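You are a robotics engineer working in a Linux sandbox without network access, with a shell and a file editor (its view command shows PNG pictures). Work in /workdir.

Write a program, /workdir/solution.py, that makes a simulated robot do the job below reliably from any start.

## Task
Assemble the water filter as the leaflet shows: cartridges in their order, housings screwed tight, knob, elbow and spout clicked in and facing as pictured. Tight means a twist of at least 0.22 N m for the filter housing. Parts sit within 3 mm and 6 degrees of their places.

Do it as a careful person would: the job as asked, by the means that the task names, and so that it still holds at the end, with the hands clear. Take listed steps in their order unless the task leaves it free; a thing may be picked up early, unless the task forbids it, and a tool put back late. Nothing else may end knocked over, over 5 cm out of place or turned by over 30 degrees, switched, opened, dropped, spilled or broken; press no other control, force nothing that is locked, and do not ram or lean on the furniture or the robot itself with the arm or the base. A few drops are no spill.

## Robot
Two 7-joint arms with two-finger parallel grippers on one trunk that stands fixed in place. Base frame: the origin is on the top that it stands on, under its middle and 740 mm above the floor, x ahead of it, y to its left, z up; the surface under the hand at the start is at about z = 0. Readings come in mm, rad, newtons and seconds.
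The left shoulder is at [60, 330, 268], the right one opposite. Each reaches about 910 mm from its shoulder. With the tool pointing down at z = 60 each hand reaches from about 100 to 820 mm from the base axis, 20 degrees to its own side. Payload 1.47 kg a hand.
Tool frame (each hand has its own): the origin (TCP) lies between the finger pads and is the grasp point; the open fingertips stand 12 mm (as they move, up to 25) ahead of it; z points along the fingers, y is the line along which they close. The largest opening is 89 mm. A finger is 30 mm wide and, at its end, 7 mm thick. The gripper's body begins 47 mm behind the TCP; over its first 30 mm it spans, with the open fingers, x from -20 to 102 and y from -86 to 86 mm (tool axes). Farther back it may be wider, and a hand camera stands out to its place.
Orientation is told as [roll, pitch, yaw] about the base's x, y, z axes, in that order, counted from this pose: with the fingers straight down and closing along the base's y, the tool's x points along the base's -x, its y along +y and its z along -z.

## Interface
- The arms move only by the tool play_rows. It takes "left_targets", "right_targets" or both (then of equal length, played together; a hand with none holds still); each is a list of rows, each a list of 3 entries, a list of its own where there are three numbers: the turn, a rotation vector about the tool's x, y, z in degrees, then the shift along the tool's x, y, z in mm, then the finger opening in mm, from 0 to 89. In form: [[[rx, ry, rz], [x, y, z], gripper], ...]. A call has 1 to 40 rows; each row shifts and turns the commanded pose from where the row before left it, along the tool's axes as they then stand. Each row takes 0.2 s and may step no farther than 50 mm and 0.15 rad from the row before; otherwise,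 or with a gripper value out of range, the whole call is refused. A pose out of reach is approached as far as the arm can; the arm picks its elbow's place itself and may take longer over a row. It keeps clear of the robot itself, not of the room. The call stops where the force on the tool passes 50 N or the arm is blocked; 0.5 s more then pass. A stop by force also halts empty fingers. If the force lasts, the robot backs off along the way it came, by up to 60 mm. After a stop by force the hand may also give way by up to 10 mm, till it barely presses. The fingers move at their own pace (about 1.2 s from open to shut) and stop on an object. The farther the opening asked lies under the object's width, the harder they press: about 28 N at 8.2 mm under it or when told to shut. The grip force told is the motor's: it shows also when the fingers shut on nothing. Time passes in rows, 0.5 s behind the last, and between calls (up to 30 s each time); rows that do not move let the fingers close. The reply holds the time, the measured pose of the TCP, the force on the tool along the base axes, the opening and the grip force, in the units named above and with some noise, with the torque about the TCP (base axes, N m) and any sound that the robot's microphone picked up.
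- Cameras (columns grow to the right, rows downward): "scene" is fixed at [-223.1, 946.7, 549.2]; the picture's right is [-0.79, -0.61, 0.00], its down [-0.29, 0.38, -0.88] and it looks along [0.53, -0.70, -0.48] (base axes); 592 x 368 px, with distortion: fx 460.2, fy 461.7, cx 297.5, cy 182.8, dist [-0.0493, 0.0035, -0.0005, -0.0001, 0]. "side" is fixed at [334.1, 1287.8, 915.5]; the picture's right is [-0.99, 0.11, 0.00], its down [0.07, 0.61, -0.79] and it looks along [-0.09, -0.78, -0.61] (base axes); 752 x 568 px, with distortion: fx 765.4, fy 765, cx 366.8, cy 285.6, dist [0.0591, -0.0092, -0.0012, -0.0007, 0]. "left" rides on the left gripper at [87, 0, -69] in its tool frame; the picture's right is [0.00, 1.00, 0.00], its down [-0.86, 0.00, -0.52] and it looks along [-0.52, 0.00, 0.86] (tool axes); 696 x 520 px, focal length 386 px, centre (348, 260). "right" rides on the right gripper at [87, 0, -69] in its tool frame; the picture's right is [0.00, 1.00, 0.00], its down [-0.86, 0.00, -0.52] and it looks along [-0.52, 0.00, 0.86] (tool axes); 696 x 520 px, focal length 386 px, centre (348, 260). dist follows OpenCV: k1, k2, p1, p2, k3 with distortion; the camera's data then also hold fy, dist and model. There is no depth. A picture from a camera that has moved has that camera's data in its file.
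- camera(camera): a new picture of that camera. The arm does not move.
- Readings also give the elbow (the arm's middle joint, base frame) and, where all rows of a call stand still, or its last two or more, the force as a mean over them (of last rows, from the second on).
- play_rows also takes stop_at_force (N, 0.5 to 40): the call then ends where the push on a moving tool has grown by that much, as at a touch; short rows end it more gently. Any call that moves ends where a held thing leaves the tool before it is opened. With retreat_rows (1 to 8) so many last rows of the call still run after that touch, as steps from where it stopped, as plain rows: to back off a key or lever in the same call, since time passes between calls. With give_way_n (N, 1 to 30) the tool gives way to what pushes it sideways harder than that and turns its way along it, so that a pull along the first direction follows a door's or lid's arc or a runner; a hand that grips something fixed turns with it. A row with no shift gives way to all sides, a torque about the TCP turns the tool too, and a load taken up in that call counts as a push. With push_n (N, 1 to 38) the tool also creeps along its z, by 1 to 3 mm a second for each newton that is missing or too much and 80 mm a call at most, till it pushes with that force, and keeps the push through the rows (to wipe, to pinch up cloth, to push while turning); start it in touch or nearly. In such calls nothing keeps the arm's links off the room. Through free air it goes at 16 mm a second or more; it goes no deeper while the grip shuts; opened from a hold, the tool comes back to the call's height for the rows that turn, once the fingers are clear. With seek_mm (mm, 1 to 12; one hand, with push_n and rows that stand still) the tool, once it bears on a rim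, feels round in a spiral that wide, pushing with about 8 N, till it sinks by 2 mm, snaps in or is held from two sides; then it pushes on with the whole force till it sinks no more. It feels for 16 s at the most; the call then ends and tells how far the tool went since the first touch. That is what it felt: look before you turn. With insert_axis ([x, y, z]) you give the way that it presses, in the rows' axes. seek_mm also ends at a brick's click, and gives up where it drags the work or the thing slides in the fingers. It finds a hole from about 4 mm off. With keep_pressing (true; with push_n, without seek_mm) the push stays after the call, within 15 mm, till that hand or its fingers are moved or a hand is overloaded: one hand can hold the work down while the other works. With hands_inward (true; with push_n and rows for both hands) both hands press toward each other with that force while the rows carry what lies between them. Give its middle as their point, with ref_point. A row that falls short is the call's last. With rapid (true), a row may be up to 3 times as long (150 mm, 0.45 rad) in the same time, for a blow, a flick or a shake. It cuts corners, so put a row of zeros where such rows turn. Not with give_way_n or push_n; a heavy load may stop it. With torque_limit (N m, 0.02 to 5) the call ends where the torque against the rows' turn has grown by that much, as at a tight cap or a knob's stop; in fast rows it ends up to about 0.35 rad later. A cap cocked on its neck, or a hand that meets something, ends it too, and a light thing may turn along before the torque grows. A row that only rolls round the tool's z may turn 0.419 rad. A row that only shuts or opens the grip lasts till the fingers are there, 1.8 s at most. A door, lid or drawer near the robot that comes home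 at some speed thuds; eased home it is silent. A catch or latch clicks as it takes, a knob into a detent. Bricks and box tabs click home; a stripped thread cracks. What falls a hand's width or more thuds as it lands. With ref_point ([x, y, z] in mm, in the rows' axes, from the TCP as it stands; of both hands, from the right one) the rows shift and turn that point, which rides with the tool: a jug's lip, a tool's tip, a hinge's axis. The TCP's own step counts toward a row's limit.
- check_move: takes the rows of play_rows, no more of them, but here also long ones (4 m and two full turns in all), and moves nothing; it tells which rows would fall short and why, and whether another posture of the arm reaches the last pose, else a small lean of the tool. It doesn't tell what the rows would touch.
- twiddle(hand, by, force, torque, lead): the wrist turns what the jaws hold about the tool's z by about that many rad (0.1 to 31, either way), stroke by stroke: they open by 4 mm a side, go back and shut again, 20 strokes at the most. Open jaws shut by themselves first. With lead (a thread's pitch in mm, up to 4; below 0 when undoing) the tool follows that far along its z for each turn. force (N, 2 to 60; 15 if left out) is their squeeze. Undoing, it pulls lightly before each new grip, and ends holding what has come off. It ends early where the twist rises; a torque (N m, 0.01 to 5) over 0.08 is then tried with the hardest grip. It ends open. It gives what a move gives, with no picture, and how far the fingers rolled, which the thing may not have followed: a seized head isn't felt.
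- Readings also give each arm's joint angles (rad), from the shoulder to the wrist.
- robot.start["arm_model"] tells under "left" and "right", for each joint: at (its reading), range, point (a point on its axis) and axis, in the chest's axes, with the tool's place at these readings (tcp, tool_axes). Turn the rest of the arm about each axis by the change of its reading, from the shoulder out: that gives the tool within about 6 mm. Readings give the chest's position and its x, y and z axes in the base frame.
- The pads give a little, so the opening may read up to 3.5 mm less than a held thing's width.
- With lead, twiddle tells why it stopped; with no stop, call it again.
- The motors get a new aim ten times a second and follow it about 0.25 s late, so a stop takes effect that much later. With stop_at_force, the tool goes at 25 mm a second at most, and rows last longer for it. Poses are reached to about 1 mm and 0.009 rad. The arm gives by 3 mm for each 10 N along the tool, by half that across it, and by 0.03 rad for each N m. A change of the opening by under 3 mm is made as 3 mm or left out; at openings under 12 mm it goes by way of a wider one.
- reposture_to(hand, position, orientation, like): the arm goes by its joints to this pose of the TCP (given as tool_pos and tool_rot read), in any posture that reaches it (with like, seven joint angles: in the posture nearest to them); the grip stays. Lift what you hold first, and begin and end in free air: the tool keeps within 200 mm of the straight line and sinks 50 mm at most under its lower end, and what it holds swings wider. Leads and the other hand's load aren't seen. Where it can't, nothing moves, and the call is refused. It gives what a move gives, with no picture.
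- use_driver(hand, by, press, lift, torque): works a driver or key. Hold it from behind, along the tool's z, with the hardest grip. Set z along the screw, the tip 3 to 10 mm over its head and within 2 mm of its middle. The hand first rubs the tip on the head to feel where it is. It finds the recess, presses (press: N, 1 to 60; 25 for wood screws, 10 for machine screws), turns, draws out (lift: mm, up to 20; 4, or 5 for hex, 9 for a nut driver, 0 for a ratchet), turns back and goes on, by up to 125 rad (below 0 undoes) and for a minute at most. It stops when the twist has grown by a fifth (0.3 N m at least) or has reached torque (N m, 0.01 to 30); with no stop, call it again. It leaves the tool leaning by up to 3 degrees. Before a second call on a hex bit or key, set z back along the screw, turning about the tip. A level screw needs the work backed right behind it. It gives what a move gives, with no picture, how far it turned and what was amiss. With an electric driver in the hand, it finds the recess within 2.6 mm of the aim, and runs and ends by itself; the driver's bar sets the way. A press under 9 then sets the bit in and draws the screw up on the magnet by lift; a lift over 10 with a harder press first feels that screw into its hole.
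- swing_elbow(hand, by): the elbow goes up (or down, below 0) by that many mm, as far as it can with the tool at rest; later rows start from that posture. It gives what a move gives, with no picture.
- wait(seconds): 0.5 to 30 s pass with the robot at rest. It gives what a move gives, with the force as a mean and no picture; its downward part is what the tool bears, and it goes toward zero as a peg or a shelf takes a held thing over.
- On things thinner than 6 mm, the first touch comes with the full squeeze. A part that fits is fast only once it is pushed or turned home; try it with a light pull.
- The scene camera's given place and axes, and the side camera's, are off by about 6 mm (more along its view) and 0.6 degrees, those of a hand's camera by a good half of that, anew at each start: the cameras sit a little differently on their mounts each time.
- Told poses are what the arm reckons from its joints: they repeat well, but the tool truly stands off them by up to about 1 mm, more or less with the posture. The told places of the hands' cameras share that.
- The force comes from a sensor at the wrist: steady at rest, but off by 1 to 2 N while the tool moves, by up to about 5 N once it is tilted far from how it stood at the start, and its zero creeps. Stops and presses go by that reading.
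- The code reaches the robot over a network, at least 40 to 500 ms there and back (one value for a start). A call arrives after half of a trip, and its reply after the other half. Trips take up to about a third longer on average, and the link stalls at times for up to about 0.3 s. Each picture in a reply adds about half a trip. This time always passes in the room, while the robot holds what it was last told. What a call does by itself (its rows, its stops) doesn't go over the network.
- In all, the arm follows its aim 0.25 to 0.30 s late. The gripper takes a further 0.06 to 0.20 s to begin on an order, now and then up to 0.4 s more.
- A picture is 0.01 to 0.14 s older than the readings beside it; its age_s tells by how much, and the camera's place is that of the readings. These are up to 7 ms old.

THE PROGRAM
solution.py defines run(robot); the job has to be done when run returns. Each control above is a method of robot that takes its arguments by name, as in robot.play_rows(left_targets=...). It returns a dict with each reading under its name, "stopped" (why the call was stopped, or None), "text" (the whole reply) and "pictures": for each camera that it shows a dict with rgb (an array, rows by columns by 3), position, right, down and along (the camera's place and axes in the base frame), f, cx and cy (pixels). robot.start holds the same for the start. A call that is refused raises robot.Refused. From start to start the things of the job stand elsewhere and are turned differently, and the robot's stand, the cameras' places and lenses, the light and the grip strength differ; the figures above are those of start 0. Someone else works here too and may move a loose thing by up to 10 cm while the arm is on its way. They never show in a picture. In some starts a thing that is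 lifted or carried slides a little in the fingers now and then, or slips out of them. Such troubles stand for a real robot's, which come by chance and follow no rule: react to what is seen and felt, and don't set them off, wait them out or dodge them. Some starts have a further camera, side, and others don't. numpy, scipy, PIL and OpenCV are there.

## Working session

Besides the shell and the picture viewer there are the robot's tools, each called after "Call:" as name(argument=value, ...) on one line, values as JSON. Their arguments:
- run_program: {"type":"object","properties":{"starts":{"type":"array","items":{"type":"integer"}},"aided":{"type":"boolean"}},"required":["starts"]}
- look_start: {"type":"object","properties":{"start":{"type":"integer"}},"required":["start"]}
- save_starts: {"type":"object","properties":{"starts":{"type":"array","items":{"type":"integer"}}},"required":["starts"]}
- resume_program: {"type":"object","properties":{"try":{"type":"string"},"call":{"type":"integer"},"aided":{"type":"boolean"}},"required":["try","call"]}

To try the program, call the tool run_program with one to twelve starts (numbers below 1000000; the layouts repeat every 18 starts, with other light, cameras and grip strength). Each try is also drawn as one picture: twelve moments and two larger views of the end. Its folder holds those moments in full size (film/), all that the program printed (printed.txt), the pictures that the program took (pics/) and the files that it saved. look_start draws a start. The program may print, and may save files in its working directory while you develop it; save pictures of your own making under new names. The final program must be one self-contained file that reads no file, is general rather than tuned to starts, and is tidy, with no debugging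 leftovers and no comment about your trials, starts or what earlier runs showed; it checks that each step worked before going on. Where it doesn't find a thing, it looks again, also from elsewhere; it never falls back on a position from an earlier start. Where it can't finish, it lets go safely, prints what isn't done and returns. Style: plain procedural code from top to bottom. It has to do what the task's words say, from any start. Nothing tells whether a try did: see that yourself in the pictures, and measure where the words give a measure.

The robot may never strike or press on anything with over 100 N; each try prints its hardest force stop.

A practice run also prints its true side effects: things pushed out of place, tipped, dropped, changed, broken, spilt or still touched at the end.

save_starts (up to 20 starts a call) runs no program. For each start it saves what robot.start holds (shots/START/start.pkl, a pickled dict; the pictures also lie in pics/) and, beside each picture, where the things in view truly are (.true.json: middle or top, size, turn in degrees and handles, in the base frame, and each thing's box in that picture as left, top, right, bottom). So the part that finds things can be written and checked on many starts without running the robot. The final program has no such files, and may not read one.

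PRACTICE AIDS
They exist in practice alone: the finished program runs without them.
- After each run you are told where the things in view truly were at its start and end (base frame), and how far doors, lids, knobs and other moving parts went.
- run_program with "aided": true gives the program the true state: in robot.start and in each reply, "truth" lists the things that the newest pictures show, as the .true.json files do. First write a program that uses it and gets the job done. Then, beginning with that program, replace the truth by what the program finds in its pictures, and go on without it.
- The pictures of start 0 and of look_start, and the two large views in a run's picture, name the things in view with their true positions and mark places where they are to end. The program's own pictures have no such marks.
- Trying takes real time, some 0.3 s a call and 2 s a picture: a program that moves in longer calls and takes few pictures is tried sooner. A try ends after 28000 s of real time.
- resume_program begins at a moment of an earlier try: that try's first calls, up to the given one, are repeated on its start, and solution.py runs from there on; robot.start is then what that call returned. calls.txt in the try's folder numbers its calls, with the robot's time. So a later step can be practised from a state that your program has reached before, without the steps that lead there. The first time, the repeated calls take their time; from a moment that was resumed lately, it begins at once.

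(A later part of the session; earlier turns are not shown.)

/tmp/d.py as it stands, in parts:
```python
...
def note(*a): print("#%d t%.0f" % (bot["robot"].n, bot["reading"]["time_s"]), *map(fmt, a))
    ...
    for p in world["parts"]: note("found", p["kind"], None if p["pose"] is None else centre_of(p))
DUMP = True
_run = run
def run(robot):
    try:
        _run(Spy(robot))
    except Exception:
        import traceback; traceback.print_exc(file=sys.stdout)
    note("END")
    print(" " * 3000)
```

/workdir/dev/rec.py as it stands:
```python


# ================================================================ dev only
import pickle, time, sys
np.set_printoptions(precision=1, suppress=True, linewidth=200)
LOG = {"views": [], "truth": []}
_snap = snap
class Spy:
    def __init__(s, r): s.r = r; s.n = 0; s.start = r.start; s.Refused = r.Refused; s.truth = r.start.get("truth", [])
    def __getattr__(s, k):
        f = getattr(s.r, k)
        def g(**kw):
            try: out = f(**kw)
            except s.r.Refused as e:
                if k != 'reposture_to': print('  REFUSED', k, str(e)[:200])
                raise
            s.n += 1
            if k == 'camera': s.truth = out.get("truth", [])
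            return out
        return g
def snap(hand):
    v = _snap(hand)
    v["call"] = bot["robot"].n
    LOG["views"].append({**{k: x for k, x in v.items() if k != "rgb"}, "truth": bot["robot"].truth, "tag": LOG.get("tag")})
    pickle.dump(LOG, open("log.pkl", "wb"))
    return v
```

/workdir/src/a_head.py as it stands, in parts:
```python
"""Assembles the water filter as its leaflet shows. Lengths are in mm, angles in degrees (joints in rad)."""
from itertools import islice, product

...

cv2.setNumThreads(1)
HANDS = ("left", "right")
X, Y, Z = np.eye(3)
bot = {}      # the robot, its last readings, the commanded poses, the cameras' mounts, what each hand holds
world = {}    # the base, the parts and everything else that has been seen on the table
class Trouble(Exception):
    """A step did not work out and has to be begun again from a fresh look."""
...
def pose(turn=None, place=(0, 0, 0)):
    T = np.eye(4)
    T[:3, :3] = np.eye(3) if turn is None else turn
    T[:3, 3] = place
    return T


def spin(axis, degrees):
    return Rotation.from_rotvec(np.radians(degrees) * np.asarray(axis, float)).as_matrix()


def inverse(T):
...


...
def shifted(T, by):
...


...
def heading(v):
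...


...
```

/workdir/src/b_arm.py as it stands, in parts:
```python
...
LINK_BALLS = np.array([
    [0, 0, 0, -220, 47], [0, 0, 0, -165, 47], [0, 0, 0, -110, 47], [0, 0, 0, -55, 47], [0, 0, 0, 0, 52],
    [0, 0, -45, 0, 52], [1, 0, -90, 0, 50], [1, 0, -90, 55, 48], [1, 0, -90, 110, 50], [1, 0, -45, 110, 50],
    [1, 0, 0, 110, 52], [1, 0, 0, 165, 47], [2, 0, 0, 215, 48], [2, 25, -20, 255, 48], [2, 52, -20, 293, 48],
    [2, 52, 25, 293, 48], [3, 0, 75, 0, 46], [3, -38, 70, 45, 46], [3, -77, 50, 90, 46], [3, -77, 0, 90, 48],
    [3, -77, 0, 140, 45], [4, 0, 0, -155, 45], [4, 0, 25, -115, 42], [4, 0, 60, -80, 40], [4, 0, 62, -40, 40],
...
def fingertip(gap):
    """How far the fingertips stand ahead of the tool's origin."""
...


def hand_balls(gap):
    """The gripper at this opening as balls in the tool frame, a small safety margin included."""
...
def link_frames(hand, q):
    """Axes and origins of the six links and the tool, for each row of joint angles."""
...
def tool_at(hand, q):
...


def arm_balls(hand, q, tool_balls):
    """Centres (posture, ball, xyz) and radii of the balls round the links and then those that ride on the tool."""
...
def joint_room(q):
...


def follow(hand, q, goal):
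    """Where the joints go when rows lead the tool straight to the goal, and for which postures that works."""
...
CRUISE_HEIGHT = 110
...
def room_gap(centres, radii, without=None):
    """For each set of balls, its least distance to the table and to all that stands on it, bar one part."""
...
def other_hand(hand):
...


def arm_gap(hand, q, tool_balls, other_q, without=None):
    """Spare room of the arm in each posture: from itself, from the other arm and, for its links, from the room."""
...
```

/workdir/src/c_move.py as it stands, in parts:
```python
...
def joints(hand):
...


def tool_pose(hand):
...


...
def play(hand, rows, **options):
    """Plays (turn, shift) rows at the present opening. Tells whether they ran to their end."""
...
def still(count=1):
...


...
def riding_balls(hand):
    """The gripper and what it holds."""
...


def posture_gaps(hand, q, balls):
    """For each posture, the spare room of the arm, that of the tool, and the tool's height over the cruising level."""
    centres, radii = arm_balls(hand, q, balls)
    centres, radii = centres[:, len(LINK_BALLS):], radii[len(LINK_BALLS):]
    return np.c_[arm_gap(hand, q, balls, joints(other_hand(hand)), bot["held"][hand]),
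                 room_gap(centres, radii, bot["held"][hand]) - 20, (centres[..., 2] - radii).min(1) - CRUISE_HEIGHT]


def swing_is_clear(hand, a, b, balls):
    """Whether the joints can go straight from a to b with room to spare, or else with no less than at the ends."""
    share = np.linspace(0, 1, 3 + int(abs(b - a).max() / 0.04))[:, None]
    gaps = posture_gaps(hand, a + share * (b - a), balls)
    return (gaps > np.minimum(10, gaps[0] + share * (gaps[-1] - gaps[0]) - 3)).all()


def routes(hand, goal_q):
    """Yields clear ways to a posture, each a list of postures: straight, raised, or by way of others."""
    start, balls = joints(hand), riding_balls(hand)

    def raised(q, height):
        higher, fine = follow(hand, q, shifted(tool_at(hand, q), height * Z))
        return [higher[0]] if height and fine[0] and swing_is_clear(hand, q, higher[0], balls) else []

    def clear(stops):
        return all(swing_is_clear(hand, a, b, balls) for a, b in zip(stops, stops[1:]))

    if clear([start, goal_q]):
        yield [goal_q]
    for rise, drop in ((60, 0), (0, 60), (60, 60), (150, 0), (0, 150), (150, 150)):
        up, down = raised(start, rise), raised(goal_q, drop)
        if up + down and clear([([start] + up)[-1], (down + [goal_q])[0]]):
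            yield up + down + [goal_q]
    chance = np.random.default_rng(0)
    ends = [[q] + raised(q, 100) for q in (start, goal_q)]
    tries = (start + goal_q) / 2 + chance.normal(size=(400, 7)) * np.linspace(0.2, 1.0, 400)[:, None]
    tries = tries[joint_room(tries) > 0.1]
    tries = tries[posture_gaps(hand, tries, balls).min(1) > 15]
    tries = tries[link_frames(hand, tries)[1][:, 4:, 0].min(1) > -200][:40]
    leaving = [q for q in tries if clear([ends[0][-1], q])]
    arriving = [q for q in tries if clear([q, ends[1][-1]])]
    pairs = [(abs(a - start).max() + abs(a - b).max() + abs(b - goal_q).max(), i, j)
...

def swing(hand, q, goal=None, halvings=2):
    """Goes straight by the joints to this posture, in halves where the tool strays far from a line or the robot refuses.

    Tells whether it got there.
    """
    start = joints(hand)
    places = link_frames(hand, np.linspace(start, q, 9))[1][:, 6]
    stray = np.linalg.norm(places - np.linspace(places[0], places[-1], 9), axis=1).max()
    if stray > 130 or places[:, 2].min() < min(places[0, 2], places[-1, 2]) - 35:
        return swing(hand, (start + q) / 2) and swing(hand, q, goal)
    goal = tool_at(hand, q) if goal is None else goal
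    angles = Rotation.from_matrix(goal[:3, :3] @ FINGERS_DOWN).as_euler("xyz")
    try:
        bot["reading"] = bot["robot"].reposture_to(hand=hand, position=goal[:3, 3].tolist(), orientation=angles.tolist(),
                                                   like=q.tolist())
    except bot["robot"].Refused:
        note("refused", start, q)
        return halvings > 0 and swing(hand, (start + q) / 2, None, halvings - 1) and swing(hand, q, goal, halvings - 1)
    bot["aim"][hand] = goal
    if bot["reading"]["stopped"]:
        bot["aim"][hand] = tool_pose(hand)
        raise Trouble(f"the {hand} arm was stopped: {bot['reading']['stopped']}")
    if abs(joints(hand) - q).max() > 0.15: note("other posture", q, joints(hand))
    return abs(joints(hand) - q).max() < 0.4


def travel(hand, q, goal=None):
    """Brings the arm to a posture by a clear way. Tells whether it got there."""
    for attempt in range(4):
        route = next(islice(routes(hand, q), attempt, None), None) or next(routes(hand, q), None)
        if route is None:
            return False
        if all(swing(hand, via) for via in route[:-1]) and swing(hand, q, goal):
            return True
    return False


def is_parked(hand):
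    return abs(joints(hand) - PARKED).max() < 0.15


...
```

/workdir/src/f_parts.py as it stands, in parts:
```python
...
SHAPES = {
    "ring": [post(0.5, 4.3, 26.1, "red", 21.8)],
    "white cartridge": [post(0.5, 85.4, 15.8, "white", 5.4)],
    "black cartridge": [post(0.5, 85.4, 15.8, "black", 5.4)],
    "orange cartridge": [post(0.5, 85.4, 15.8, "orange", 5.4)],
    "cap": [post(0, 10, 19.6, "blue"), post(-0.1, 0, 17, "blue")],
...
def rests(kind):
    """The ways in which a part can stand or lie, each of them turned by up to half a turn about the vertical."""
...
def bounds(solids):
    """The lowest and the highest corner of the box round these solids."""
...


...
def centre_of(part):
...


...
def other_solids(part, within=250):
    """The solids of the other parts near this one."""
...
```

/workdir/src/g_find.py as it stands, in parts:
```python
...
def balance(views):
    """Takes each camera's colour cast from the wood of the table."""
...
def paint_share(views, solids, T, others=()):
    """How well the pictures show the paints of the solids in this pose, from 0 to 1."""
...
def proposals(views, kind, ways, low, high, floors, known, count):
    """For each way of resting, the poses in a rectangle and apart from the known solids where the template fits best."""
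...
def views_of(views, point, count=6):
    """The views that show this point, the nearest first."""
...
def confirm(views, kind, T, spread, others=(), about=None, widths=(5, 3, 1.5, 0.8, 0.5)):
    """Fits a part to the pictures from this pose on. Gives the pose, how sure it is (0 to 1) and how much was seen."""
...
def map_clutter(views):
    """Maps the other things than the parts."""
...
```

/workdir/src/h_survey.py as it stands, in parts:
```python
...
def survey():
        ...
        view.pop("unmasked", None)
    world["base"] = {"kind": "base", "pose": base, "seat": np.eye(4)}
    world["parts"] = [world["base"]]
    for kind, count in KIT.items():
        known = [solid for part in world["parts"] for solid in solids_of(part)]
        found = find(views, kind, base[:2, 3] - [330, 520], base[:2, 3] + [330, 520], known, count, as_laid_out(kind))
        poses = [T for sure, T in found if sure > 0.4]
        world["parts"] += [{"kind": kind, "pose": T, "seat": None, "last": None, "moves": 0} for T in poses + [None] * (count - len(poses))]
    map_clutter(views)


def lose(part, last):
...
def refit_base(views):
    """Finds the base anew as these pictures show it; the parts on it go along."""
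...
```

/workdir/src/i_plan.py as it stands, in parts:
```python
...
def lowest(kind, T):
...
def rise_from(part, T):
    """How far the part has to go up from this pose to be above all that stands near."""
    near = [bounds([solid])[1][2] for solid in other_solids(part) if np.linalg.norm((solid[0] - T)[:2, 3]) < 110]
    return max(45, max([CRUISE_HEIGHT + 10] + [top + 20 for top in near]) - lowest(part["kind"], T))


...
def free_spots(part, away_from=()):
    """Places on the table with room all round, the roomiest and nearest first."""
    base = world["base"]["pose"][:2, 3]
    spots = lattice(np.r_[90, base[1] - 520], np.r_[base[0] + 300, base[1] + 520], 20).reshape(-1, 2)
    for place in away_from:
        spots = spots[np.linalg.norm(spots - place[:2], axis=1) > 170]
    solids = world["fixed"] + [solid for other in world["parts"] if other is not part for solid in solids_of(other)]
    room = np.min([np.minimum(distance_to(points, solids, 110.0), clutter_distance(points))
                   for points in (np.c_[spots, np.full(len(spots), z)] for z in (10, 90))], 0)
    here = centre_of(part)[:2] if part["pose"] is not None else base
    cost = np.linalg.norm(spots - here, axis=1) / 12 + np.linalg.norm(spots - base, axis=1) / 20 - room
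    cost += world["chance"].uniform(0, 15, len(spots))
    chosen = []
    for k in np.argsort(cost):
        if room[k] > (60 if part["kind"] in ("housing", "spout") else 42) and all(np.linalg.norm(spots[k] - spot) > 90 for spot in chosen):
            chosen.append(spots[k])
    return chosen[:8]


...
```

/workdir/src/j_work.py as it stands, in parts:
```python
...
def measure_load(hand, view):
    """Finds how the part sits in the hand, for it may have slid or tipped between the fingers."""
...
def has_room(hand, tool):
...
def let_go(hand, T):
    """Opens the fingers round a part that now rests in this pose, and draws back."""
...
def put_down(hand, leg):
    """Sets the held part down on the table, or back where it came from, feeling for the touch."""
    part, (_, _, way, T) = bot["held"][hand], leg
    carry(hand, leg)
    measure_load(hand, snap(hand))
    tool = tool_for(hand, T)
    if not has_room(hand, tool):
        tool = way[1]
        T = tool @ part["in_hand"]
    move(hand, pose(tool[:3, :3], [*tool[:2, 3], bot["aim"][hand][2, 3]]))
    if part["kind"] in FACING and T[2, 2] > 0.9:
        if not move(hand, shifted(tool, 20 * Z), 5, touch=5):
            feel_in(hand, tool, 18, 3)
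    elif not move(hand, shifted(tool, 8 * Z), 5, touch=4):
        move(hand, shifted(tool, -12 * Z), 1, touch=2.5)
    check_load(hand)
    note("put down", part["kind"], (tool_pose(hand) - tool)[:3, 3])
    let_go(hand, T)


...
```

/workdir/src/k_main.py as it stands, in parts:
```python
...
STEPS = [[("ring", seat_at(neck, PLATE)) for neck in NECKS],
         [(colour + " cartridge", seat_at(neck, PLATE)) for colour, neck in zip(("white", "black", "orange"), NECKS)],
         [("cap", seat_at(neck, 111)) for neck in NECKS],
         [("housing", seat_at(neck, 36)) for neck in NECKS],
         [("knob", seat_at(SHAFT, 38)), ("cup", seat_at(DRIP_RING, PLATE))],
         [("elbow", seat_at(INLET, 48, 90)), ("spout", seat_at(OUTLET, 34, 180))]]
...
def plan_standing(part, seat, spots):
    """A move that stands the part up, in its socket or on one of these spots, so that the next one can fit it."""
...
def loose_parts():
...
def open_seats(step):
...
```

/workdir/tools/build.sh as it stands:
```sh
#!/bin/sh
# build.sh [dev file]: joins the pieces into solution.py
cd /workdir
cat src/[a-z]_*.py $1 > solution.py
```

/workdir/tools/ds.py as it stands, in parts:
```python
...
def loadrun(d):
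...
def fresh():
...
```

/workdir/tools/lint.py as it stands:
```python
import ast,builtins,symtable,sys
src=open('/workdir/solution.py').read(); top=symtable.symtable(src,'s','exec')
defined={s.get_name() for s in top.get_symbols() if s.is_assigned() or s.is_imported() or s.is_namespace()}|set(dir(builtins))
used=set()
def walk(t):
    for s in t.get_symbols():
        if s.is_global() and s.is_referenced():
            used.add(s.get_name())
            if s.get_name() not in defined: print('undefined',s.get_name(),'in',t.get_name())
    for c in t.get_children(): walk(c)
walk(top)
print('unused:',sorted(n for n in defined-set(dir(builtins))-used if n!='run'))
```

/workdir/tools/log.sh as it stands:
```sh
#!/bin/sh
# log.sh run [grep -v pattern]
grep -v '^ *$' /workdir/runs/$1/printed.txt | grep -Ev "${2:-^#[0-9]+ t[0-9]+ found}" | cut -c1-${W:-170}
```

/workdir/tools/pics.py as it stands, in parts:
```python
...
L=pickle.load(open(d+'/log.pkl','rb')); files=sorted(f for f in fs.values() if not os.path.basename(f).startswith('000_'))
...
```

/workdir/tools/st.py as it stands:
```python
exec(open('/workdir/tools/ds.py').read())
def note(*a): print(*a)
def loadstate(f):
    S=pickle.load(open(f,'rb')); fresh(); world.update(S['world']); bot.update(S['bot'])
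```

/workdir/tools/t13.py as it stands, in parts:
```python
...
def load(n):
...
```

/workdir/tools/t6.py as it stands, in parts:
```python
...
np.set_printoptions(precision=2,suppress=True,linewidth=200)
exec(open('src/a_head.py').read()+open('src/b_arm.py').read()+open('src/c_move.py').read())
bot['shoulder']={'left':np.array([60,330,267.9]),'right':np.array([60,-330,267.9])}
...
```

```bash
cd /workdir && python - <<'EOF'
p='src/c_move.py'; s=open(p).read()
a=s.index('def posture_gaps'); b=s.index('def swing(hand')
s=s[:a]+'''def posture_gaps(hand, q, balls):
    """For each posture, the spare room of the arm and that of the tool, and the tool's height."""
    centres, radii = arm_balls(hand, q, balls)
    centres, radii = centres[:, len(LINK_BALLS):], radii[len(LINK_BALLS):]
    return np.c_[arm_gap(hand, q, balls, joints(other_hand(hand)), bot["held"][hand]),
                 room_gap(centres, radii, bot["held"][hand]), (centres[..., 2] - radii).min(1)]


def route_to(hand, goal_q):
    """A clear way to a posture, as the postures between which the joints go straight; None if none is found."""
    ends, balls, chance = np.array([joints(hand), goal_q]), riding_balls(hand), world["chance"]
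    end_gaps, end_places = posture_gaps(hand, ends, balls), link_frames(hand, ends)[1][:, 6]

    def clear_up_to(a, b):
        """How far from a toward b there is room to spare. Near the ends, no more room is asked for than there is."""
        q = np.linspace(a, b, 3 + int(abs(b - a).max() / 0.04))
        away = np.linalg.norm(link_frames(hand, q)[1][:, 6:] - end_places, axis=2)
        needed = (end_gaps - 3 + np.maximum(away - 40, 0)[..., None] * [0.03, 0.08, 0.15]).min(1)
        fine = (posture_gaps(hand, q, balls) > np.minimum(needed, [8, 30, CRUISE_HEIGHT + 10])).all(1)
        return b if fine.all() else q[max(fine.argmin() - 2, 0)]

    def grow(tree, aim):
        """Adds to a list of ways one that goes on from the nearest of them toward the aim, and gives it."""
        way = min(tree, key=lambda way: ((way[-1] - aim) ** 2 * [3, 3, 2, 2, 1, 1, 0.3]).sum())
        reached = clear_up_to(way[-1], aim)
        if reached is aim or abs(reached - way[-1]).max() > 0.05:
            tree.append(way + [reached])
            return tree[-1]
        return way

    trees = [[[q]] for q in ends]
    for turn in range(700):
        side = turn % 2
        if turn == 0:
            aim = goal_q
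        elif turn < 7:
            aim = follow(hand, ends[side], shifted(tool_at(hand, ends[side]), 60 * ((turn + 1) // 2) * Z))[0][0]
        else:
            aim = ends[side] + chance.uniform() ** 2 * (ends[1 - side] - ends[side]) + chance.normal(size=7) * chance.uniform(0.1, 0.9)
        if turn and (joint_room(aim) < 0.1 or link_frames(hand, aim)[1][0, 4:, 0].min() < -200):
            continue
        ways = [grow(trees[side], aim)]
        ways.append(grow(trees[1 - side], ways[0][-1]))
        if ways[0][-1] is ways[1][-1]:
            stops, route = ways[side] + ways[1 - side][-2::-1], []
            while len(stops) > 1:
                stops = stops[next(k for k in range(len(stops) - 1, 0, -1) if k == 1 or clear_up_to(stops[0], stops[k]) is stops[k]):]
                route.append(stops[0])
            return route
    return None


'''+s[b:]
a=s.index('def travel(hand'); b=s.index('def is_parked')
s=s[:a]+'''def travel(hand, q, goal=None):
    """Brings the arm to a posture by a clear way. Tells whether it got there."""
    for attempt in range(4):
        route = route_to(hand, q)
        if route is None:
            return False
        if all(swing(hand, via) for via in route[:-1]) and swing(hand, q, goal):
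            return True
    return False


'''+s[b:]
open(p,'w').write(s)

p='src/a_head.py'; s=open(p).read()
s=s.replace('from itertools','import warnings\nfrom itertools').replace('cv2.setNumThreads(1)\n','cv2.setNumThreads(1)\nwarnings.filterwarnings("ignore", "Gimbal lock")\n')
open(p,'w').write(s)

p='src/i_plan.py'; s=open(p).read()
s=s.replace('''    near = [bounds([solid])[1][2] for solid in other_solids(part) if np.linalg.norm((solid[0] - T)[:2, 3]) < 110]
    return max(45, max([CRUISE_HEIGHT + 10] + [top + 20 for top in near]) - lowest(part["kind"], T))''','''    near = [bounds([solid])[1][2] for solid in other_solids(part, np.inf) if np.linalg.norm((solid[0] - T)[:2, 3]) < 110]
    return max(45, max([CRUISE_HEIGHT + 10] + [top + 30 for top in near]) - lowest(part["kind"], T))''')
s=s.replace('''    for place in away_from:
        spots = spots[np.linalg.norm(spots - place[:2], axis=1) > 170]
''','''    for place, distance in [(place, 170) for place in away_from] + [(place, 95) for place in world["rack"]]:
        spots = spots[np.linalg.norm(spots - place[:2], axis=1) > distance]
''')
open(p,'w').write(s)
p='src/h_survey.py'; s=open(p).read()
s=s.replace('''    map_clutter(views)

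''','''    world["rack"] = [centre_of(part) for part in world["parts"] if part["kind"] == "ring" and part["pose"] is not None]
    map_clutter(views)

''')
open(p,'w').write(s)
EOF
cat >> tools/st.py <<'EOF'
    for p in world['parts']:
        for step in STEPS:
            for k,seat in step:
                if p['seat'] is not None and k==p['kind'] and np.allclose(p['seat'],seat): p['seat']=seat
    world.setdefault('rack',[])
EOF
cat > /tmp/t.py <<'EOF'
exec(open('/workdir/tools/st.py').read())
for f,xy in (('020_start0/state_425',(71,-108)),('020_start15/state_358',(46,144))):
    loadstate('runs/%s.pkl'%f)
    part=min(loose_parts(),key=lambda p:np.linalg.norm(centre_of(p)[:2]-xy))
    for rep in range(3):
        plan=plan_standing(part,open_seats(STEPS[3])[0][1],free_spots(part)); h=plan['hand']; world['unrest']+=1
        g=plan['take'][1]; print(h,g,posture_gaps(h,g,hand_balls(89)),posture_gaps(h,g,hand_balls(64)))
        t=time.time(); r=route_to(h,g); print(r and len(r),'%.1f'%(time.time()-t))
EOF
python /tmp/t.py
```

```text
right [ 0.57 -0.4   0.23  2.7  -2.69 -0.9  -1.92] [[  1.32  32.55 137.1 ]] [[ 15.59  32.55 129.37]]
3 0.4
right [ 0.57 -0.4   0.23  2.7  -2.69 -0.9  -1.92] [[  1.32  32.55 137.1 ]] [[ 15.59  32.55 129.37]]
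2 0.2
right [ 0.57 -0.4   0.23  2.7  -2.69 -0.9  -1.92] [[  1.32  32.55 137.1 ]] [[ 15.59  32.55 129.37]]
3 0.5
left [ 1.84 -0.27  0.7   2.62 -0.29  1.37 -0.52] [[ 27.    37.03 105.19]] [[ 27.    44.   105.19]]
3 1.4
left [ 1.84 -0.27  0.7   2.62 -0.29  1.37 -0.52] [[ 27.    37.03 105.19]] [[ 27.    44.   105.19]]
2 2.3
left [ 1.84 -0.27  0.7   2.62 -0.29  1.37 -0.52] [[ 27.    37.03 105.19]] [[ 27.    44.   105.19]]
2 3.6
```

```bash
cd /workdir && grep -n "def route_to" src/c_move.py && grep -n '"rack"' src/*.py && sed -n '/^def measure_load/,/^def tool_for/p' src/j_work.py | head -5
```

```text
83:def route_to(hand, goal_q):
src/h_survey.py:82:    world["rack"] = [centre_of(part) for part in world["parts"] if part["kind"] == "ring" and part["pose"] is not None]
src/i_plan.py:124:    for place, distance in [(place, 170) for place in away_from] + [(place, 95) for place in world["rack"]]:
def measure_load(hand, view):
    """Finds how the part sits in the hand, for it may have slid or tipped between the fingers."""
    part = bot["held"][hand]
    pinch = view["tool"] @ pose(None, (fingertip(part["width"]) - 8) * Z)
    was = view["tool"] @ part["in_hand"]
```

```bash
cd /workdir && python - <<'EOF'
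p='src/j_work.py'; s=open(p).read()
a=s.index('def measure_load'); b=s.index('def tool_for')
s=s[:a]+'''def measure_load(hand, view):
    """Finds how the part sits in the hand, for it may have slid or tipped between the fingers. Tells whether it shows."""
    part = bot["held"][hand]
    pinch = view["tool"] @ pose(None, (fingertip(part["width"]) - 8) * Z)
    was = view["tool"] @ part["in_hand"]
    T, sure, _ = confirm([view], part["kind"], was, [1, 0.4, 0.4, 0.5, 0.6, 1], about=pinch, widths=(2, 1, 0.6, 0.4))
    first = sure
    for tip, drop in product((0, 9, -9, 18, -18, 27, -27, 36, -36), (0, 5, 10, 15)):
        start = shifted(pinch @ pose(spin(Y, tip)) @ inverse(pinch) @ was, -drop * Z)
        other, other_sure, _ = confirm([view], part["kind"], start, [3, 0.5, 3, 1.5, 6, 2], about=pinch, widths=(4, 2, 1, 0.6, 0.4))
        if other_sure > max(sure, first + 0.07):
            T, sure = other, other_sure
        if sure > 0.55:
            break
    change = inverse(pinch) @ T @ inverse(was) @ pinch
    note("in hand", part["kind"], first, sure, change[:3, 3], np.degrees(Rotation.from_matrix(change[:3, :3]).as_rotvec()))
    if sure > 0.3:
        part["in_hand"] = inverse(view["tool"]) @ T
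    return sure > 0.3


'''+s[b:]
s=s.replace('''        measure_load(hand, view)
        refit_base([view])''','''        if not measure_load(hand, view):
            raise Trouble(f"it does not show how the {kind} sits in the hand")
        refit_base([view])''')
s=s.replace('''    if not has_room(hand, tool):
        tool = way[1]
        T = tool @ part["in_hand"]
''','''    if not has_room(hand, tool):
        tool = way[1]
''')
s=s.replace('''    note("put down", part["kind"], (tool_pose(hand) - tool)[:3, 3])
    let_go(hand, T)''','''    note("put down", part["kind"], (tool_pose(hand) - tool)[:3, 3])
    let_go(hand, tool_pose(hand) @ part["in_hand"])''')
open(p,'w').write(s)
p='dev/run1.py'; s=open(p).read()
s=s.replace('''DUMP = True
''','''DUMP = True
RESUME = None
if RESUME:
    def begin(robot):
        S = pickle.load(open("/workdir/runs/%s/state_%d.pkl" % RESUME, "rb"))
        world.update(S["world"], templates={}); bot.update(S["bot"], robot=robot, reading=robot.start); robot.n = RESUME[1]
        world.setdefault("rack", [])
        for p in world["parts"]:
            for step in STEPS:
                for k, seat in step:
                    if p["seat"] is not None and k == p["kind"] and np.allclose(p["seat"][:2, 3], seat[:2, 3]): p["seat"] = seat
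        play("left", still())
    def survey(): pass
''')
open(p,'w').write(s)
EOF
cat > tools/dev.sh <<'EOF'
#!/bin/sh
# dev.sh [devfile [run call]]
cd /workdir; cat dev/rec.py dev/${1:-run1}.py > /tmp/d.py
[ -n "$2" ] && sed -i "s/^RESUME = None/RESUME = ('$2', $3)/" /tmp/d.py
tools/build.sh /tmp/d.py; python tools/lint.py
EOF
tools/dev.sh
```

```text
unused: ['time']
```

Call:
run_program(starts=[0,15,9,5], aided=true)

```text
start 0: the program ran to its end; ended at 1680 s after 759 calls; force stops 0; side effects: none; picture: runs/021_start0/film.png
truly, at the start (base frame, mm): filter base middle [245.0, 195.0, 29.0], turned -90.0 degrees; sealing ring middle [87.0, 475.0, 13.0], turned 89.0 degrees; sediment cartridge middle [324.0, 412.0, 43.0], turned 39.0 degrees; cartridge cap middle [412.0, 353.0, 6.0], turned 79.0 degrees; sealing ring middle [170.0, 474.0, 13.0], turned 89.0 degrees; carbon cartridge middle [420.0, 601.0, 43.0], turned -13.0 degrees; cartridge cap middle [135.0, 229.0, 6.0], turned -2.0 degrees; sealing ring middle [253.0, 473.0, 13.0], turned 89.0 degrees; mineral cartridge middle [16.0, 472.0, 43.0], turned 65.0 degrees; cartridge cap middle [387.0, 287.0, 6.0], turned -178.0 degrees; drip cup middle [366.0, 12.0, 10.0], turned 165.0 degrees; filter housing middle [416.0, 147.0, 26.0], turned 124.0 degrees; filter housing middle [488.0, -121.0, 26.0], turned -112.0 degrees; filter housing middle [71.0, -108.0, 26.0], turned -42.0 degrees; filter spout middle [327.0, -146.0, 88.0], turned -94.0 degrees; inlet elbow middle [353.0, 134.0, 8.0], turned 112.0 degrees
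truly, at the end (base frame, mm): filter base middle [202.0, 199.0, 29.0], turned -101.0 degrees; sealing ring middle [210.0, 133.0, 34.0], turned -41.0 degrees; sediment cartridge middle [240.0, 293.0, 75.0], turned -4.0 degrees; cartridge cap middle [224.0, 213.0, 117.0], turned -15.0 degrees; sealing ring middle [226.0, 211.0, 34.0], turned -8.0 degrees; carbon cartridge middle [225.0, 213.0, 75.0], turned -85.0 degrees; cartridge cap middle [210.0, 132.0, 117.0], turned 81.0 degrees; sealing ring middle [239.0, 293.0, 34.0], turned 34.0 degrees; mineral cartridge middle [210.0, 132.0, 75.0], turned 37.0 degrees; cartridge cap middle [240.0, 293.0, 117.0], turned 172.0 degrees; drip cup middle [369.0, 11.0, 10.0], turned 165.0 degrees; filter housing middle [225.0, 213.0, 86.0], turned 70.0 degrees; filter housing middle [240.0, 293.0, 86.0], turned 84.0 degrees; filter housing middle [210.0, 132.0, 86.0], turned 172.0 degrees; filter spout middle [327.0, -146.0, 88.0], turned -94.0 degrees; inlet elbow middle [353.0, 134.0, 8.0], turned 112.0 degrees

start 15: the program ran to its end; ended at 1859 s after 926 calls; force stops 0; side effects: none; picture: runs/021_start15/film.png
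truly, at the start (base frame, mm): filter base middle [287.0, 335.0, 29.0], turned -92.0 degrees; sealing ring middle [262.0, 654.0, 13.0], turned 85.0 degrees; sediment cartridge middle [140.0, 626.0, 43.0], turned 71.0 degrees; cartridge cap middle [116.0, 510.0, 6.0], turned -78.0 degrees; sealing ring middle [345.0, 646.0, 13.0], turned 85.0 degrees; carbon cartridge middle [444.0, 562.0, 43.0], turned -29.0 degrees; cartridge cap middle [321.0, 734.0, 6.0], turned 135.0 degrees; sealing ring middle [427.0, 639.0, 13.0], turned 85.0 degrees; mineral cartridge middle [143.0, 407.0, 43.0], turned -22.0 degrees; cartridge cap middle [454.0, 189.0, 6.0], turned -119.0 degrees; drip cup middle [402.0, 419.0, 10.0], turned 67.0 degrees; filter housing middle [446.0, 303.0, 26.0], turned 104.0 degrees; filter housing middle [46.0, 144.0, 26.0], turned -180.0 degrees; filter housing middle [548.0, 50.0, 26.0], turned 166.0 degrees; filter spout middle [394.0, 86.0, 88.0], turned -79.0 degrees; inlet elbow middle [548.0, -25.0, 8.0], turned -161.0 degrees
truly, at the end (base frame, mm): filter base middle [286.0, 335.0, 29.0], turned -93.0 degrees; sealing ring middle [302.0, 271.0, 34.0], turned 27.0 degrees; sediment cartridge middle [311.0, 433.0, 75.0], turned 22.0 degrees; cartridge cap middle [303.0, 269.0, 117.0], turned -111.0 degrees; sealing ring middle [306.0, 352.0, 34.0], turned 100.0 degrees; carbon cartridge middle [307.0, 352.0, 75.0], turned -62.0 degrees; cartridge cap middle [308.0, 352.0, 117.0], turned 73.0 degrees; sealing ring middle [311.0, 434.0, 34.0], turned 57.0 degrees; mineral cartridge middle [303.0, 269.0, 75.0], turned 5.0 degrees; cartridge cap middle [311.0, 434.0, 117.0], turned -156.0 degrees; drip cup middle [252.0, 197.0, 42.0], turned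 -97.0 degrees; filter housing middle [306.0, 352.0, 86.0], turned -175.0 degrees; filter housing middle [310.0, 434.0, 86.0], turned -97.0 degrees; filter housing middle [303.0, 270.0, 86.0], turned 76.0 degrees; filter spout middle [394.0, 86.0, 88.0], turned -79.0 degrees; inlet elbow middle [117.0, 515.0, 8.0], turned 30.0 degrees

start 9: the program ran to its end; ended at 1683 s after 824 calls; force stops 0; side effects: none; picture: runs/021_start9/film.png
truly, at the start (base frame, mm): filter base middle [314.0, 138.0, 29.0], turned -87.0 degrees; sealing ring middle [286.0, 482.0, 13.0], turned 81.0 degrees; sediment cartridge middle [435.0, 314.0, 43.0], turned 175.0 degrees; cartridge cap middle [127.0, 247.0, 6.0], turned -166.0 degrees; sealing ring middle [368.0, 469.0, 13.0], turned 81.0 degrees; carbon cartridge middle [485.0, 288.0, 43.0], turned -86.0 degrees; cartridge cap middle [217.0, 370.0, 6.0], turned 114.0 degrees; sealing ring middle [450.0, 456.0, 13.0], turned 81.0 degrees; mineral cartridge middle [179.0, 571.0, 43.0], turned 58.0 degrees; cartridge cap middle [455.0, 382.0, 6.0], turned -53.0 degrees; drip cup middle [470.0, 17.0, 10.0], turned -164.0 degrees; filter housing middle [277.0, -93.0, 50.0], turned 100.0 degrees; filter housing middle [139.0, -18.0, 26.0], turned 32.0 degrees; filter housing middle [490.0, -120.0, 26.0], turned 6.0 degrees; filter spout middle [363.0, -170.0, 88.0], turned -91.0 degrees; inlet elbow middle [270.0, -237.0, 8.0], turned 91.0 degrees
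truly, at the end (base frame, mm): filter base middle [314.0, 139.0, 29.0], turned -87.0 degrees; sealing ring middle [338.0, 76.0, 34.0], turned -60.0 degrees; sediment cartridge middle [328.0, 239.0, 75.0], turned 163.0 degrees; cartridge cap middle [337.0, 76.0, 117.0], turned -133.0 degrees; sealing ring middle [328.0, 240.0, 34.0], turned 48.0 degrees; carbon cartridge middle [333.0, 157.0, 75.0], turned 2.0 degrees; cartridge cap middle [333.0, 157.0, 117.0], turned 42.0 degrees; sealing ring middle [333.0, 157.0, 34.0], turned 3.0 degrees; mineral cartridge middle [337.0, 76.0, 75.0], turned -30.0 degrees; cartridge cap middle [327.0, 239.0, 117.0], turned -34.0 degrees; drip cup middle [294.0, -1.0, 42.0], turned -146.0 degrees; filter housing middle [329.0, 240.0, 86.0], turned 74.0 degrees; filter housing middle [333.0, 158.0, 86.0], turned 39.0 degrees; filter housing middle [338.0, 76.0, 86.0], turned 64.0 degrees; filter spout middle [363.0, -170.0, 88.0], turned -91.0 degrees; inlet elbow middle [267.0, 411.0, 8.0], turned -137.0 degrees

start 5: the program ran to its end; ended at 42 s after 30 calls; force stops 0; side effects: none; picture: runs/021_start5/film.png
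truly, at the start (base frame, mm): filter base middle [285.0, 207.0, 29.0], turned -89.0 degrees; sealing ring middle [186.0, 480.0, 13.0], turned 82.0 degrees; sediment cartridge middle [161.0, 248.0, 43.0], turned 72.0 degrees; cartridge cap middle [401.0, 76.0, 6.0], turned 146.0 degrees; sealing ring middle [268.0, 469.0, 13.0], turned 82.0 degrees; carbon cartridge middle [535.0, 460.0, 43.0], turned 158.0 degrees; cartridge cap middle [440.0, 247.0, 6.0], turned 2.0 degrees; sealing ring middle [350.0, 458.0, 13.0], turned 82.0 degrees; mineral cartridge middle [403.0, 354.0, 43.0], turned 16.0 degrees; cartridge cap middle [474.0, 349.0, 6.0], turned -158.0 degrees; drip cup middle [474.0, 180.0, 10.0], turned 54.0 degrees; filter housing middle [448.0, -21.0, 26.0], turned 88.0 degrees; filter housing middle [342.0, -13.0, 50.0], turned 81.0 degrees; filter housing middle [137.0, 54.0, 26.0], turned 77.0 degrees; filter spout middle [395.0, -132.0, 88.0], turned -83.0 degrees; inlet elbow middle [194.0, -126.0, 8.0], turned 61.0 degrees
truly, at the end (base frame, mm): filter base middle [285.0, 207.0, 29.0], turned -89.0 degrees; sealing ring middle [186.0, 480.0, 13.0], turned 82.0 degrees; sediment cartridge middle [161.0, 248.0, 43.0], turned 72.0 degrees; cartridge cap middle [401.0, 76.0, 6.0], turned 146.0 degrees; sealing ring middle [268.0, 469.0, 13.0], turned 82.0 degrees; carbon cartridge middle [535.0, 460.0, 43.0], turned 158.0 degrees; cartridge cap middle [440.0, 247.0, 6.0], turned 2.0 degrees; sealing ring middle [350.0, 458.0, 13.0], turned 82.0 degrees; mineral cartridge middle [403.0, 354.0, 43.0], turned 16.0 degrees; cartridge cap middle [474.0, 349.0, 6.0], turned -158.0 degrees; drip cup middle [474.0, 180.0, 10.0], turned 54.0 degrees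; filter housing middle [448.0, -21.0, 26.0], turned 88.0 degrees; filter housing middle [342.0, -13.0, 50.0], turned 81.0 degrees; filter housing middle [137.0, 54.0, 26.0], turned 77.0 degrees; filter spout middle [395.0, -132.0, 88.0], turned -83.0 degrees; inlet elbow middle [194.0, -126.0, 8.0], turned 61.0 degrees
```

```bash
cd /workdir; cat > tools/lg.sh <<'EOF'
#!/bin/sh
# lg.sh run from to [grep -v pattern]
grep -v '^ *$' /workdir/runs/$1/printed.txt | awk -v a=$2 -v b=$3 '{ if ($1 ~ /^#[0-9]+$/) n=substr($1,2)+0; if (n>=a && n<=b) print }' | grep -Ev "${4:-found|  over}" | sed 's/^\(#[0-9]*\) t[0-9]*/\1/' | cut -c1-${W:-190}
EOF
chmod +x tools/lg.sh; tools/log.sh 021_start5 | tail -14; grep -n "MOVE knob" runs/021_start*/printed.txt | head -3; tools/lg.sh 021_start0 470 640 'over|look_again|grip|aim' | head -70
```

```text
    ~~~~^^^^^^^^^^^^
  File "solution.py", line 1790, in run
    survey()
    ~~~~~~^^
  File "solution.py", line 1844, in survey
    _survey()
    ~~~~~~~^^
  File "solution.py", line 1109, in survey
    base, views = look_for_base()
                  ~~~~~~~~~~~~~^^
  File "solution.py", line 1095, in look_for_base
    raise Trouble("the filter base is nowhere to be seen")
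<run_path>.Trouble: the filter base is nowhere to be seen
#30 t42 END
runs/021_start0/printed.txt:195:#472 t1153 == MOVE knob left seat 3.75 lean 0>0 [392.8 469.5 10.7] -> [204.1 172.4 39.4]
runs/021_start0/printed.txt:203:#496 t1202 == MOVE knob left seat 3.02 lean 0>0 [393.3 468.9 10.8] -> [204.6 172.0 39.4]
runs/021_start0/printed.txt:211:#518 t1245 == MOVE knob left seat 3.31 lean 0>0 [393.0 468.6 10.5] -> [204.2 171.9 39.6]
#472 seated? housing 0.66 [-0.3 -0.2 0.2] 0.75 0
#472 == MOVE knob left seat 3.75 lean 0>0 [392.8 469.5 10.7] -> [204.1 172.4 39.4]
#486 in hand knob 0.68 0.77 [-0.7 0.0 -1.5] [0.3 1.2 -0.0]
the knob has slid too far in the fingers
#489 in hand knob 0.93 0.93 [0.6 0.1 0.2] [0.0 -0.1 -0.0]
#492 put down knob [0.6 -0.6 0.1]
#496 == MOVE knob left seat 3.02 lean 0>0 [393.3 468.9 10.8] -> [204.6 172.0 39.4]
#508 in hand knob 0.86 0.86 [-0.9 -0.1 -0.0] [-0.0 0.4 0.0]
the knob has slid too far in the fingers
#511 in hand knob 0.94 0.94 [1.1 0.4 0.1] [0.0 0.1 -0.0]
#514 put down knob [-0.4 -0.2 -0.3]
#518 == MOVE knob left seat 3.31 lean 0>0 [393.0 468.6 10.5] -> [204.2 171.9 39.6]
#530 in hand knob 0.82 0.82 [-0.5 -0.2 -0.0] [0.0 0.4 0.0]
the knob has slid too far in the fingers
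#533 in hand knob 0.14 0.94 [-0.1 0.7 -2.6] [0.1 -0.9 -0.1]
#536 put down knob [-0.2 -0.9 -0.2]
#540 == MOVE knob left seat 3.18 lean 0>1 [392.9 467.7 10.3] -> [204.5 171.7 39.6]
#552 in hand knob 0.83 0.83 [-0.8 0.0 -0.3] [-0.0 0.3 -0.0]
the knob has slid too far in the fingers
#555 in hand knob 0.98 0.98 [0.4 0.4 0.2] [0.1 0.2 -0.0]
#558 put down knob [0.5 -0.8 0.4]
#562 == MOVE knob left seat 5.10 lean 0>1 [393.4 467.0 10.7] -> [204.6 171.8 39.7]
#574 in hand knob 0.84 0.84 [-1.2 -0.4 -0.3] [-0.0 0.2 0.0]
the knob has slid too far in the fingers
#577 in hand knob 0.95 0.95 [0.6 0.7 0.2] [0.1 0.1 -0.1]
#580 put down knob [0.6 0.1 -0.1]
#584 == MOVE knob left seat 3.43 lean 1>1 [394.0 467.1 10.7] -> [204.4 171.7 39.8]
#596 in hand knob 0.81 0.81 [0.3 0.0 0.2] [0.1 0.2 -0.0]
the knob has slid too far in the fingers
#599 in hand knob 0.85 0.85 [-0.9 0.4 -0.3] [0.1 0.0 -0.0]
#602 put down knob [-0.8 -0.1 0.3]
#606 == MOVE knob left seat 5.59 lean 1>2 [393.2 467.0 11.0] -> [204.3 171.9 39.7]
#618 in hand knob 0.85 0.85 [0.2 -0.4 0.4] [-0.0 0.4 0.0]
the knob has slid too far in the fingers
#621 in hand knob 0.84 0.84 [-0.4 0.2 -0.2] [0.1 0.2 -0.0]
#624 put down knob [-0.2 0.5 -0.1]
#628 == MOVE knob left seat 6.55 lean 15>15 [393.0 467.5 10.9] -> [204.5 171.7 39.8]
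#637 refused [-0.7 -0.5 0.4 2.8 0.4 0.6 2.7] [0.2 -0.0 -0.4 2.7 1.3 -0.7 2.8]
```

```bash
cd /workdir && tools/lg.sh 021_start0 425 489 | head -50; grep -c . runs/021_start0/printed.txt
```

```text
#428 grip housing 50.80 [-0.0 -0.3 -0.2]
#431 refused [0.6 -0.4 0.3 2.6 -2.7 -1.0 -1.8] [0.1 -0.4 0.8 2.5 -1.9 0.1 0.2]
#433 refused [0.2 -0.4 0.8 2.5 -1.8 0.1 0.1] [-0.3 -0.4 1.4 2.4 -1.0 1.2 2.2]
#436 in hand housing 0.60 0.60 [-0.2 0.1 0.2] [-0.0 -0.4 -0.3]
#439 put down housing [1.9 0.2 0.3]
#443 == MOVE housing right seat 1.98 lean 0>0 [419.2 -74.7 50.3] -> [265.2 131.2 46.0]
#446 look_again housing 0.69 [1.3 -0.7 0.2] 0.11
#450 grip housing 49.60 [-0.2 -0.1 0.3]
#454 in hand housing 0.40 0.57 [-1.0 0.0 0.9] [-0.2 1.0 0.0]
#454 aim housing [-0.2 0.6 0.0] [0.5 -0.7 1.2]
#457 in hand housing 0.62 0.62 [-0.2 -0.1 -0.0] [0.3 0.1 -0.0]
#457 aim housing [-0.2 0.6 -0.0] [0.6 -0.8 1.2]
#462   felt 0 [0.0 0.0 0.0] 2.33 [-1.5 1.2 2.3]
#465   twiddle [264.4 131.4 130.9] ['chest axes: [[1.0, 0.0, 0.0], [0.0, 1.0, 0.0], [0.0, 0.0, 1.0]]', 'fingers rolled: 16.057', 'strokes: 6']
#466   twiddle [264.7 131.5 128.7] ['fingers rolled: 2.443', 'strokes: 3', 'stopped: the twist at the wrist rose to the torque asked for']
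#472 seated? housing 0.66 [-0.3 -0.2 0.2] 0.75 0
#472 == MOVE knob left seat 3.75 lean 0>0 [392.8 469.5 10.7] -> [204.1 172.4 39.4]
#477 look_again knob 0.96 [0.0 0.5 0.0] 0.07
#481 grip knob 25.60 [0.2 0.1 -0.1]
#486 in hand knob 0.68 0.77 [-0.7 0.0 -1.5] [0.3 1.2 -0.0]
#486 aim knob [0.5 -0.4 0.0] [-0.8 -0.4 -1.5]
the knob has slid too far in the fingers
#489 in hand knob 0.93 0.93 [0.6 0.1 0.2] [0.0 -0.1 -0.0]
284
```

```bash
cd /workdir && python tools/pics.py 021_start5 4,7,10,14,18,22,26,30 4 0.5; cat > /tmp/t.py <<'EOF'
exec(open('/workdir/tools/st.py').read())
fresh(); L=loadrun('runs/021_start5'); vs=L['views']; print([(v['hand'],v['told'][:3,3].round()) for v in vs])
for n in (3,len(vs)):
    views=vs[:n]; balance(views); print(bot['cast'])
    for T in proposals(views, "base", rests("base"), np.array([100, -600]), np.array([620, 700]), [0], world["fixed"], 2):
        near = views_of(views, T[:3, 3], 1); r=confirm(near, "base", T, [8, 8, 6, 1, 1, 3], widths=(12, 8, 5, 3, 2, 1.5))
        print(T[:3,3],heading(T[:3,0]),r[0][:3,3],heading(r[0][:3,0]),r[1:],paint_share(near,SHAPES['base'],r[0]))
EOF
python /tmp/t.py
```

```text
[('right', array([ 371., -130.,  430.])), ('left', array([369., 130., 430.])), ('left', array([370., 389., 431.])), ('right', array([ 370., -390.,  430.])), ('right', array([ 520., -130.,  430.])), ('left', array([520., 260., 431.])), ('left', array([220., 130., 430.])), ('left', array([370., 600., 430.]))]
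{'right': array([-0.03, -0.03,  4.97], dtype=float32), 'left': array([-0.02, -0.04,  5.08], dtype=float32)}
[292.5 212.5   0. ] 176.0 [290.61 210.98   7.52] 178.50442165799686 (np.float64(0.18632855567805953), 907.0) 0.9459634888438131
[282.5 162.5   0. ] 0.0 [285.81 161.48   8.73] 0.8227321079880751 (np.float64(0.1795142555438226), 947.0) 0.8295605138607167
[282.5 197.5   0. ] 180.0 [285.32 195.86   9.01] -179.04056452232393 (np.float64(0.19444444444444445), 936.0) 0.9420148749154829
[282.5 162.5   0. ] 180.0 [285.79 166.34   8.98] -179.1683181889617 (np.float64(0.20317460317460317), 945.0) 0.9066531440162267
{'right': array([-0.03, -0.03,  4.97], dtype=float32), 'left': array([-0.02, -0.04,  5.08], dtype=float32)}
[287.5 212.5   0. ] 176.0 [284.36 208.72   8.64] -179.0378131667343 (np.float64(0.2735949098621421), 943.0) 0.9793103448275862
[282.5 162.5   0. ] 0.0 [285.15 164.58   8.76] 1.0055689372444698 (np.float64(0.20063025210084034), 952.0) 0.8529546991210277
[277.5 202.5   0. ] 180.0 [284.37 208.68   8.57] -179.02761380048062 (np.float64(0.2735949098621421), 943.0) 0.9793103448275862
[282.5 162.5   0. ] 180.0 [285.17 164.12   8.8 ] -178.99317021960718 (np.float64(0.23634453781512604), 952.0) 0.950236646382691Traceback (most recent call last):
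  File "/workdir/tools/pics.py", line 9, in <module>
    k=max(i for i,x in enumerate(calls) if x<=c); im=cv2.imread(files[k]); im=(255*(im/255.)**0.75).astype(np.uint8)
ValueError: max() iterable argument is empty
```

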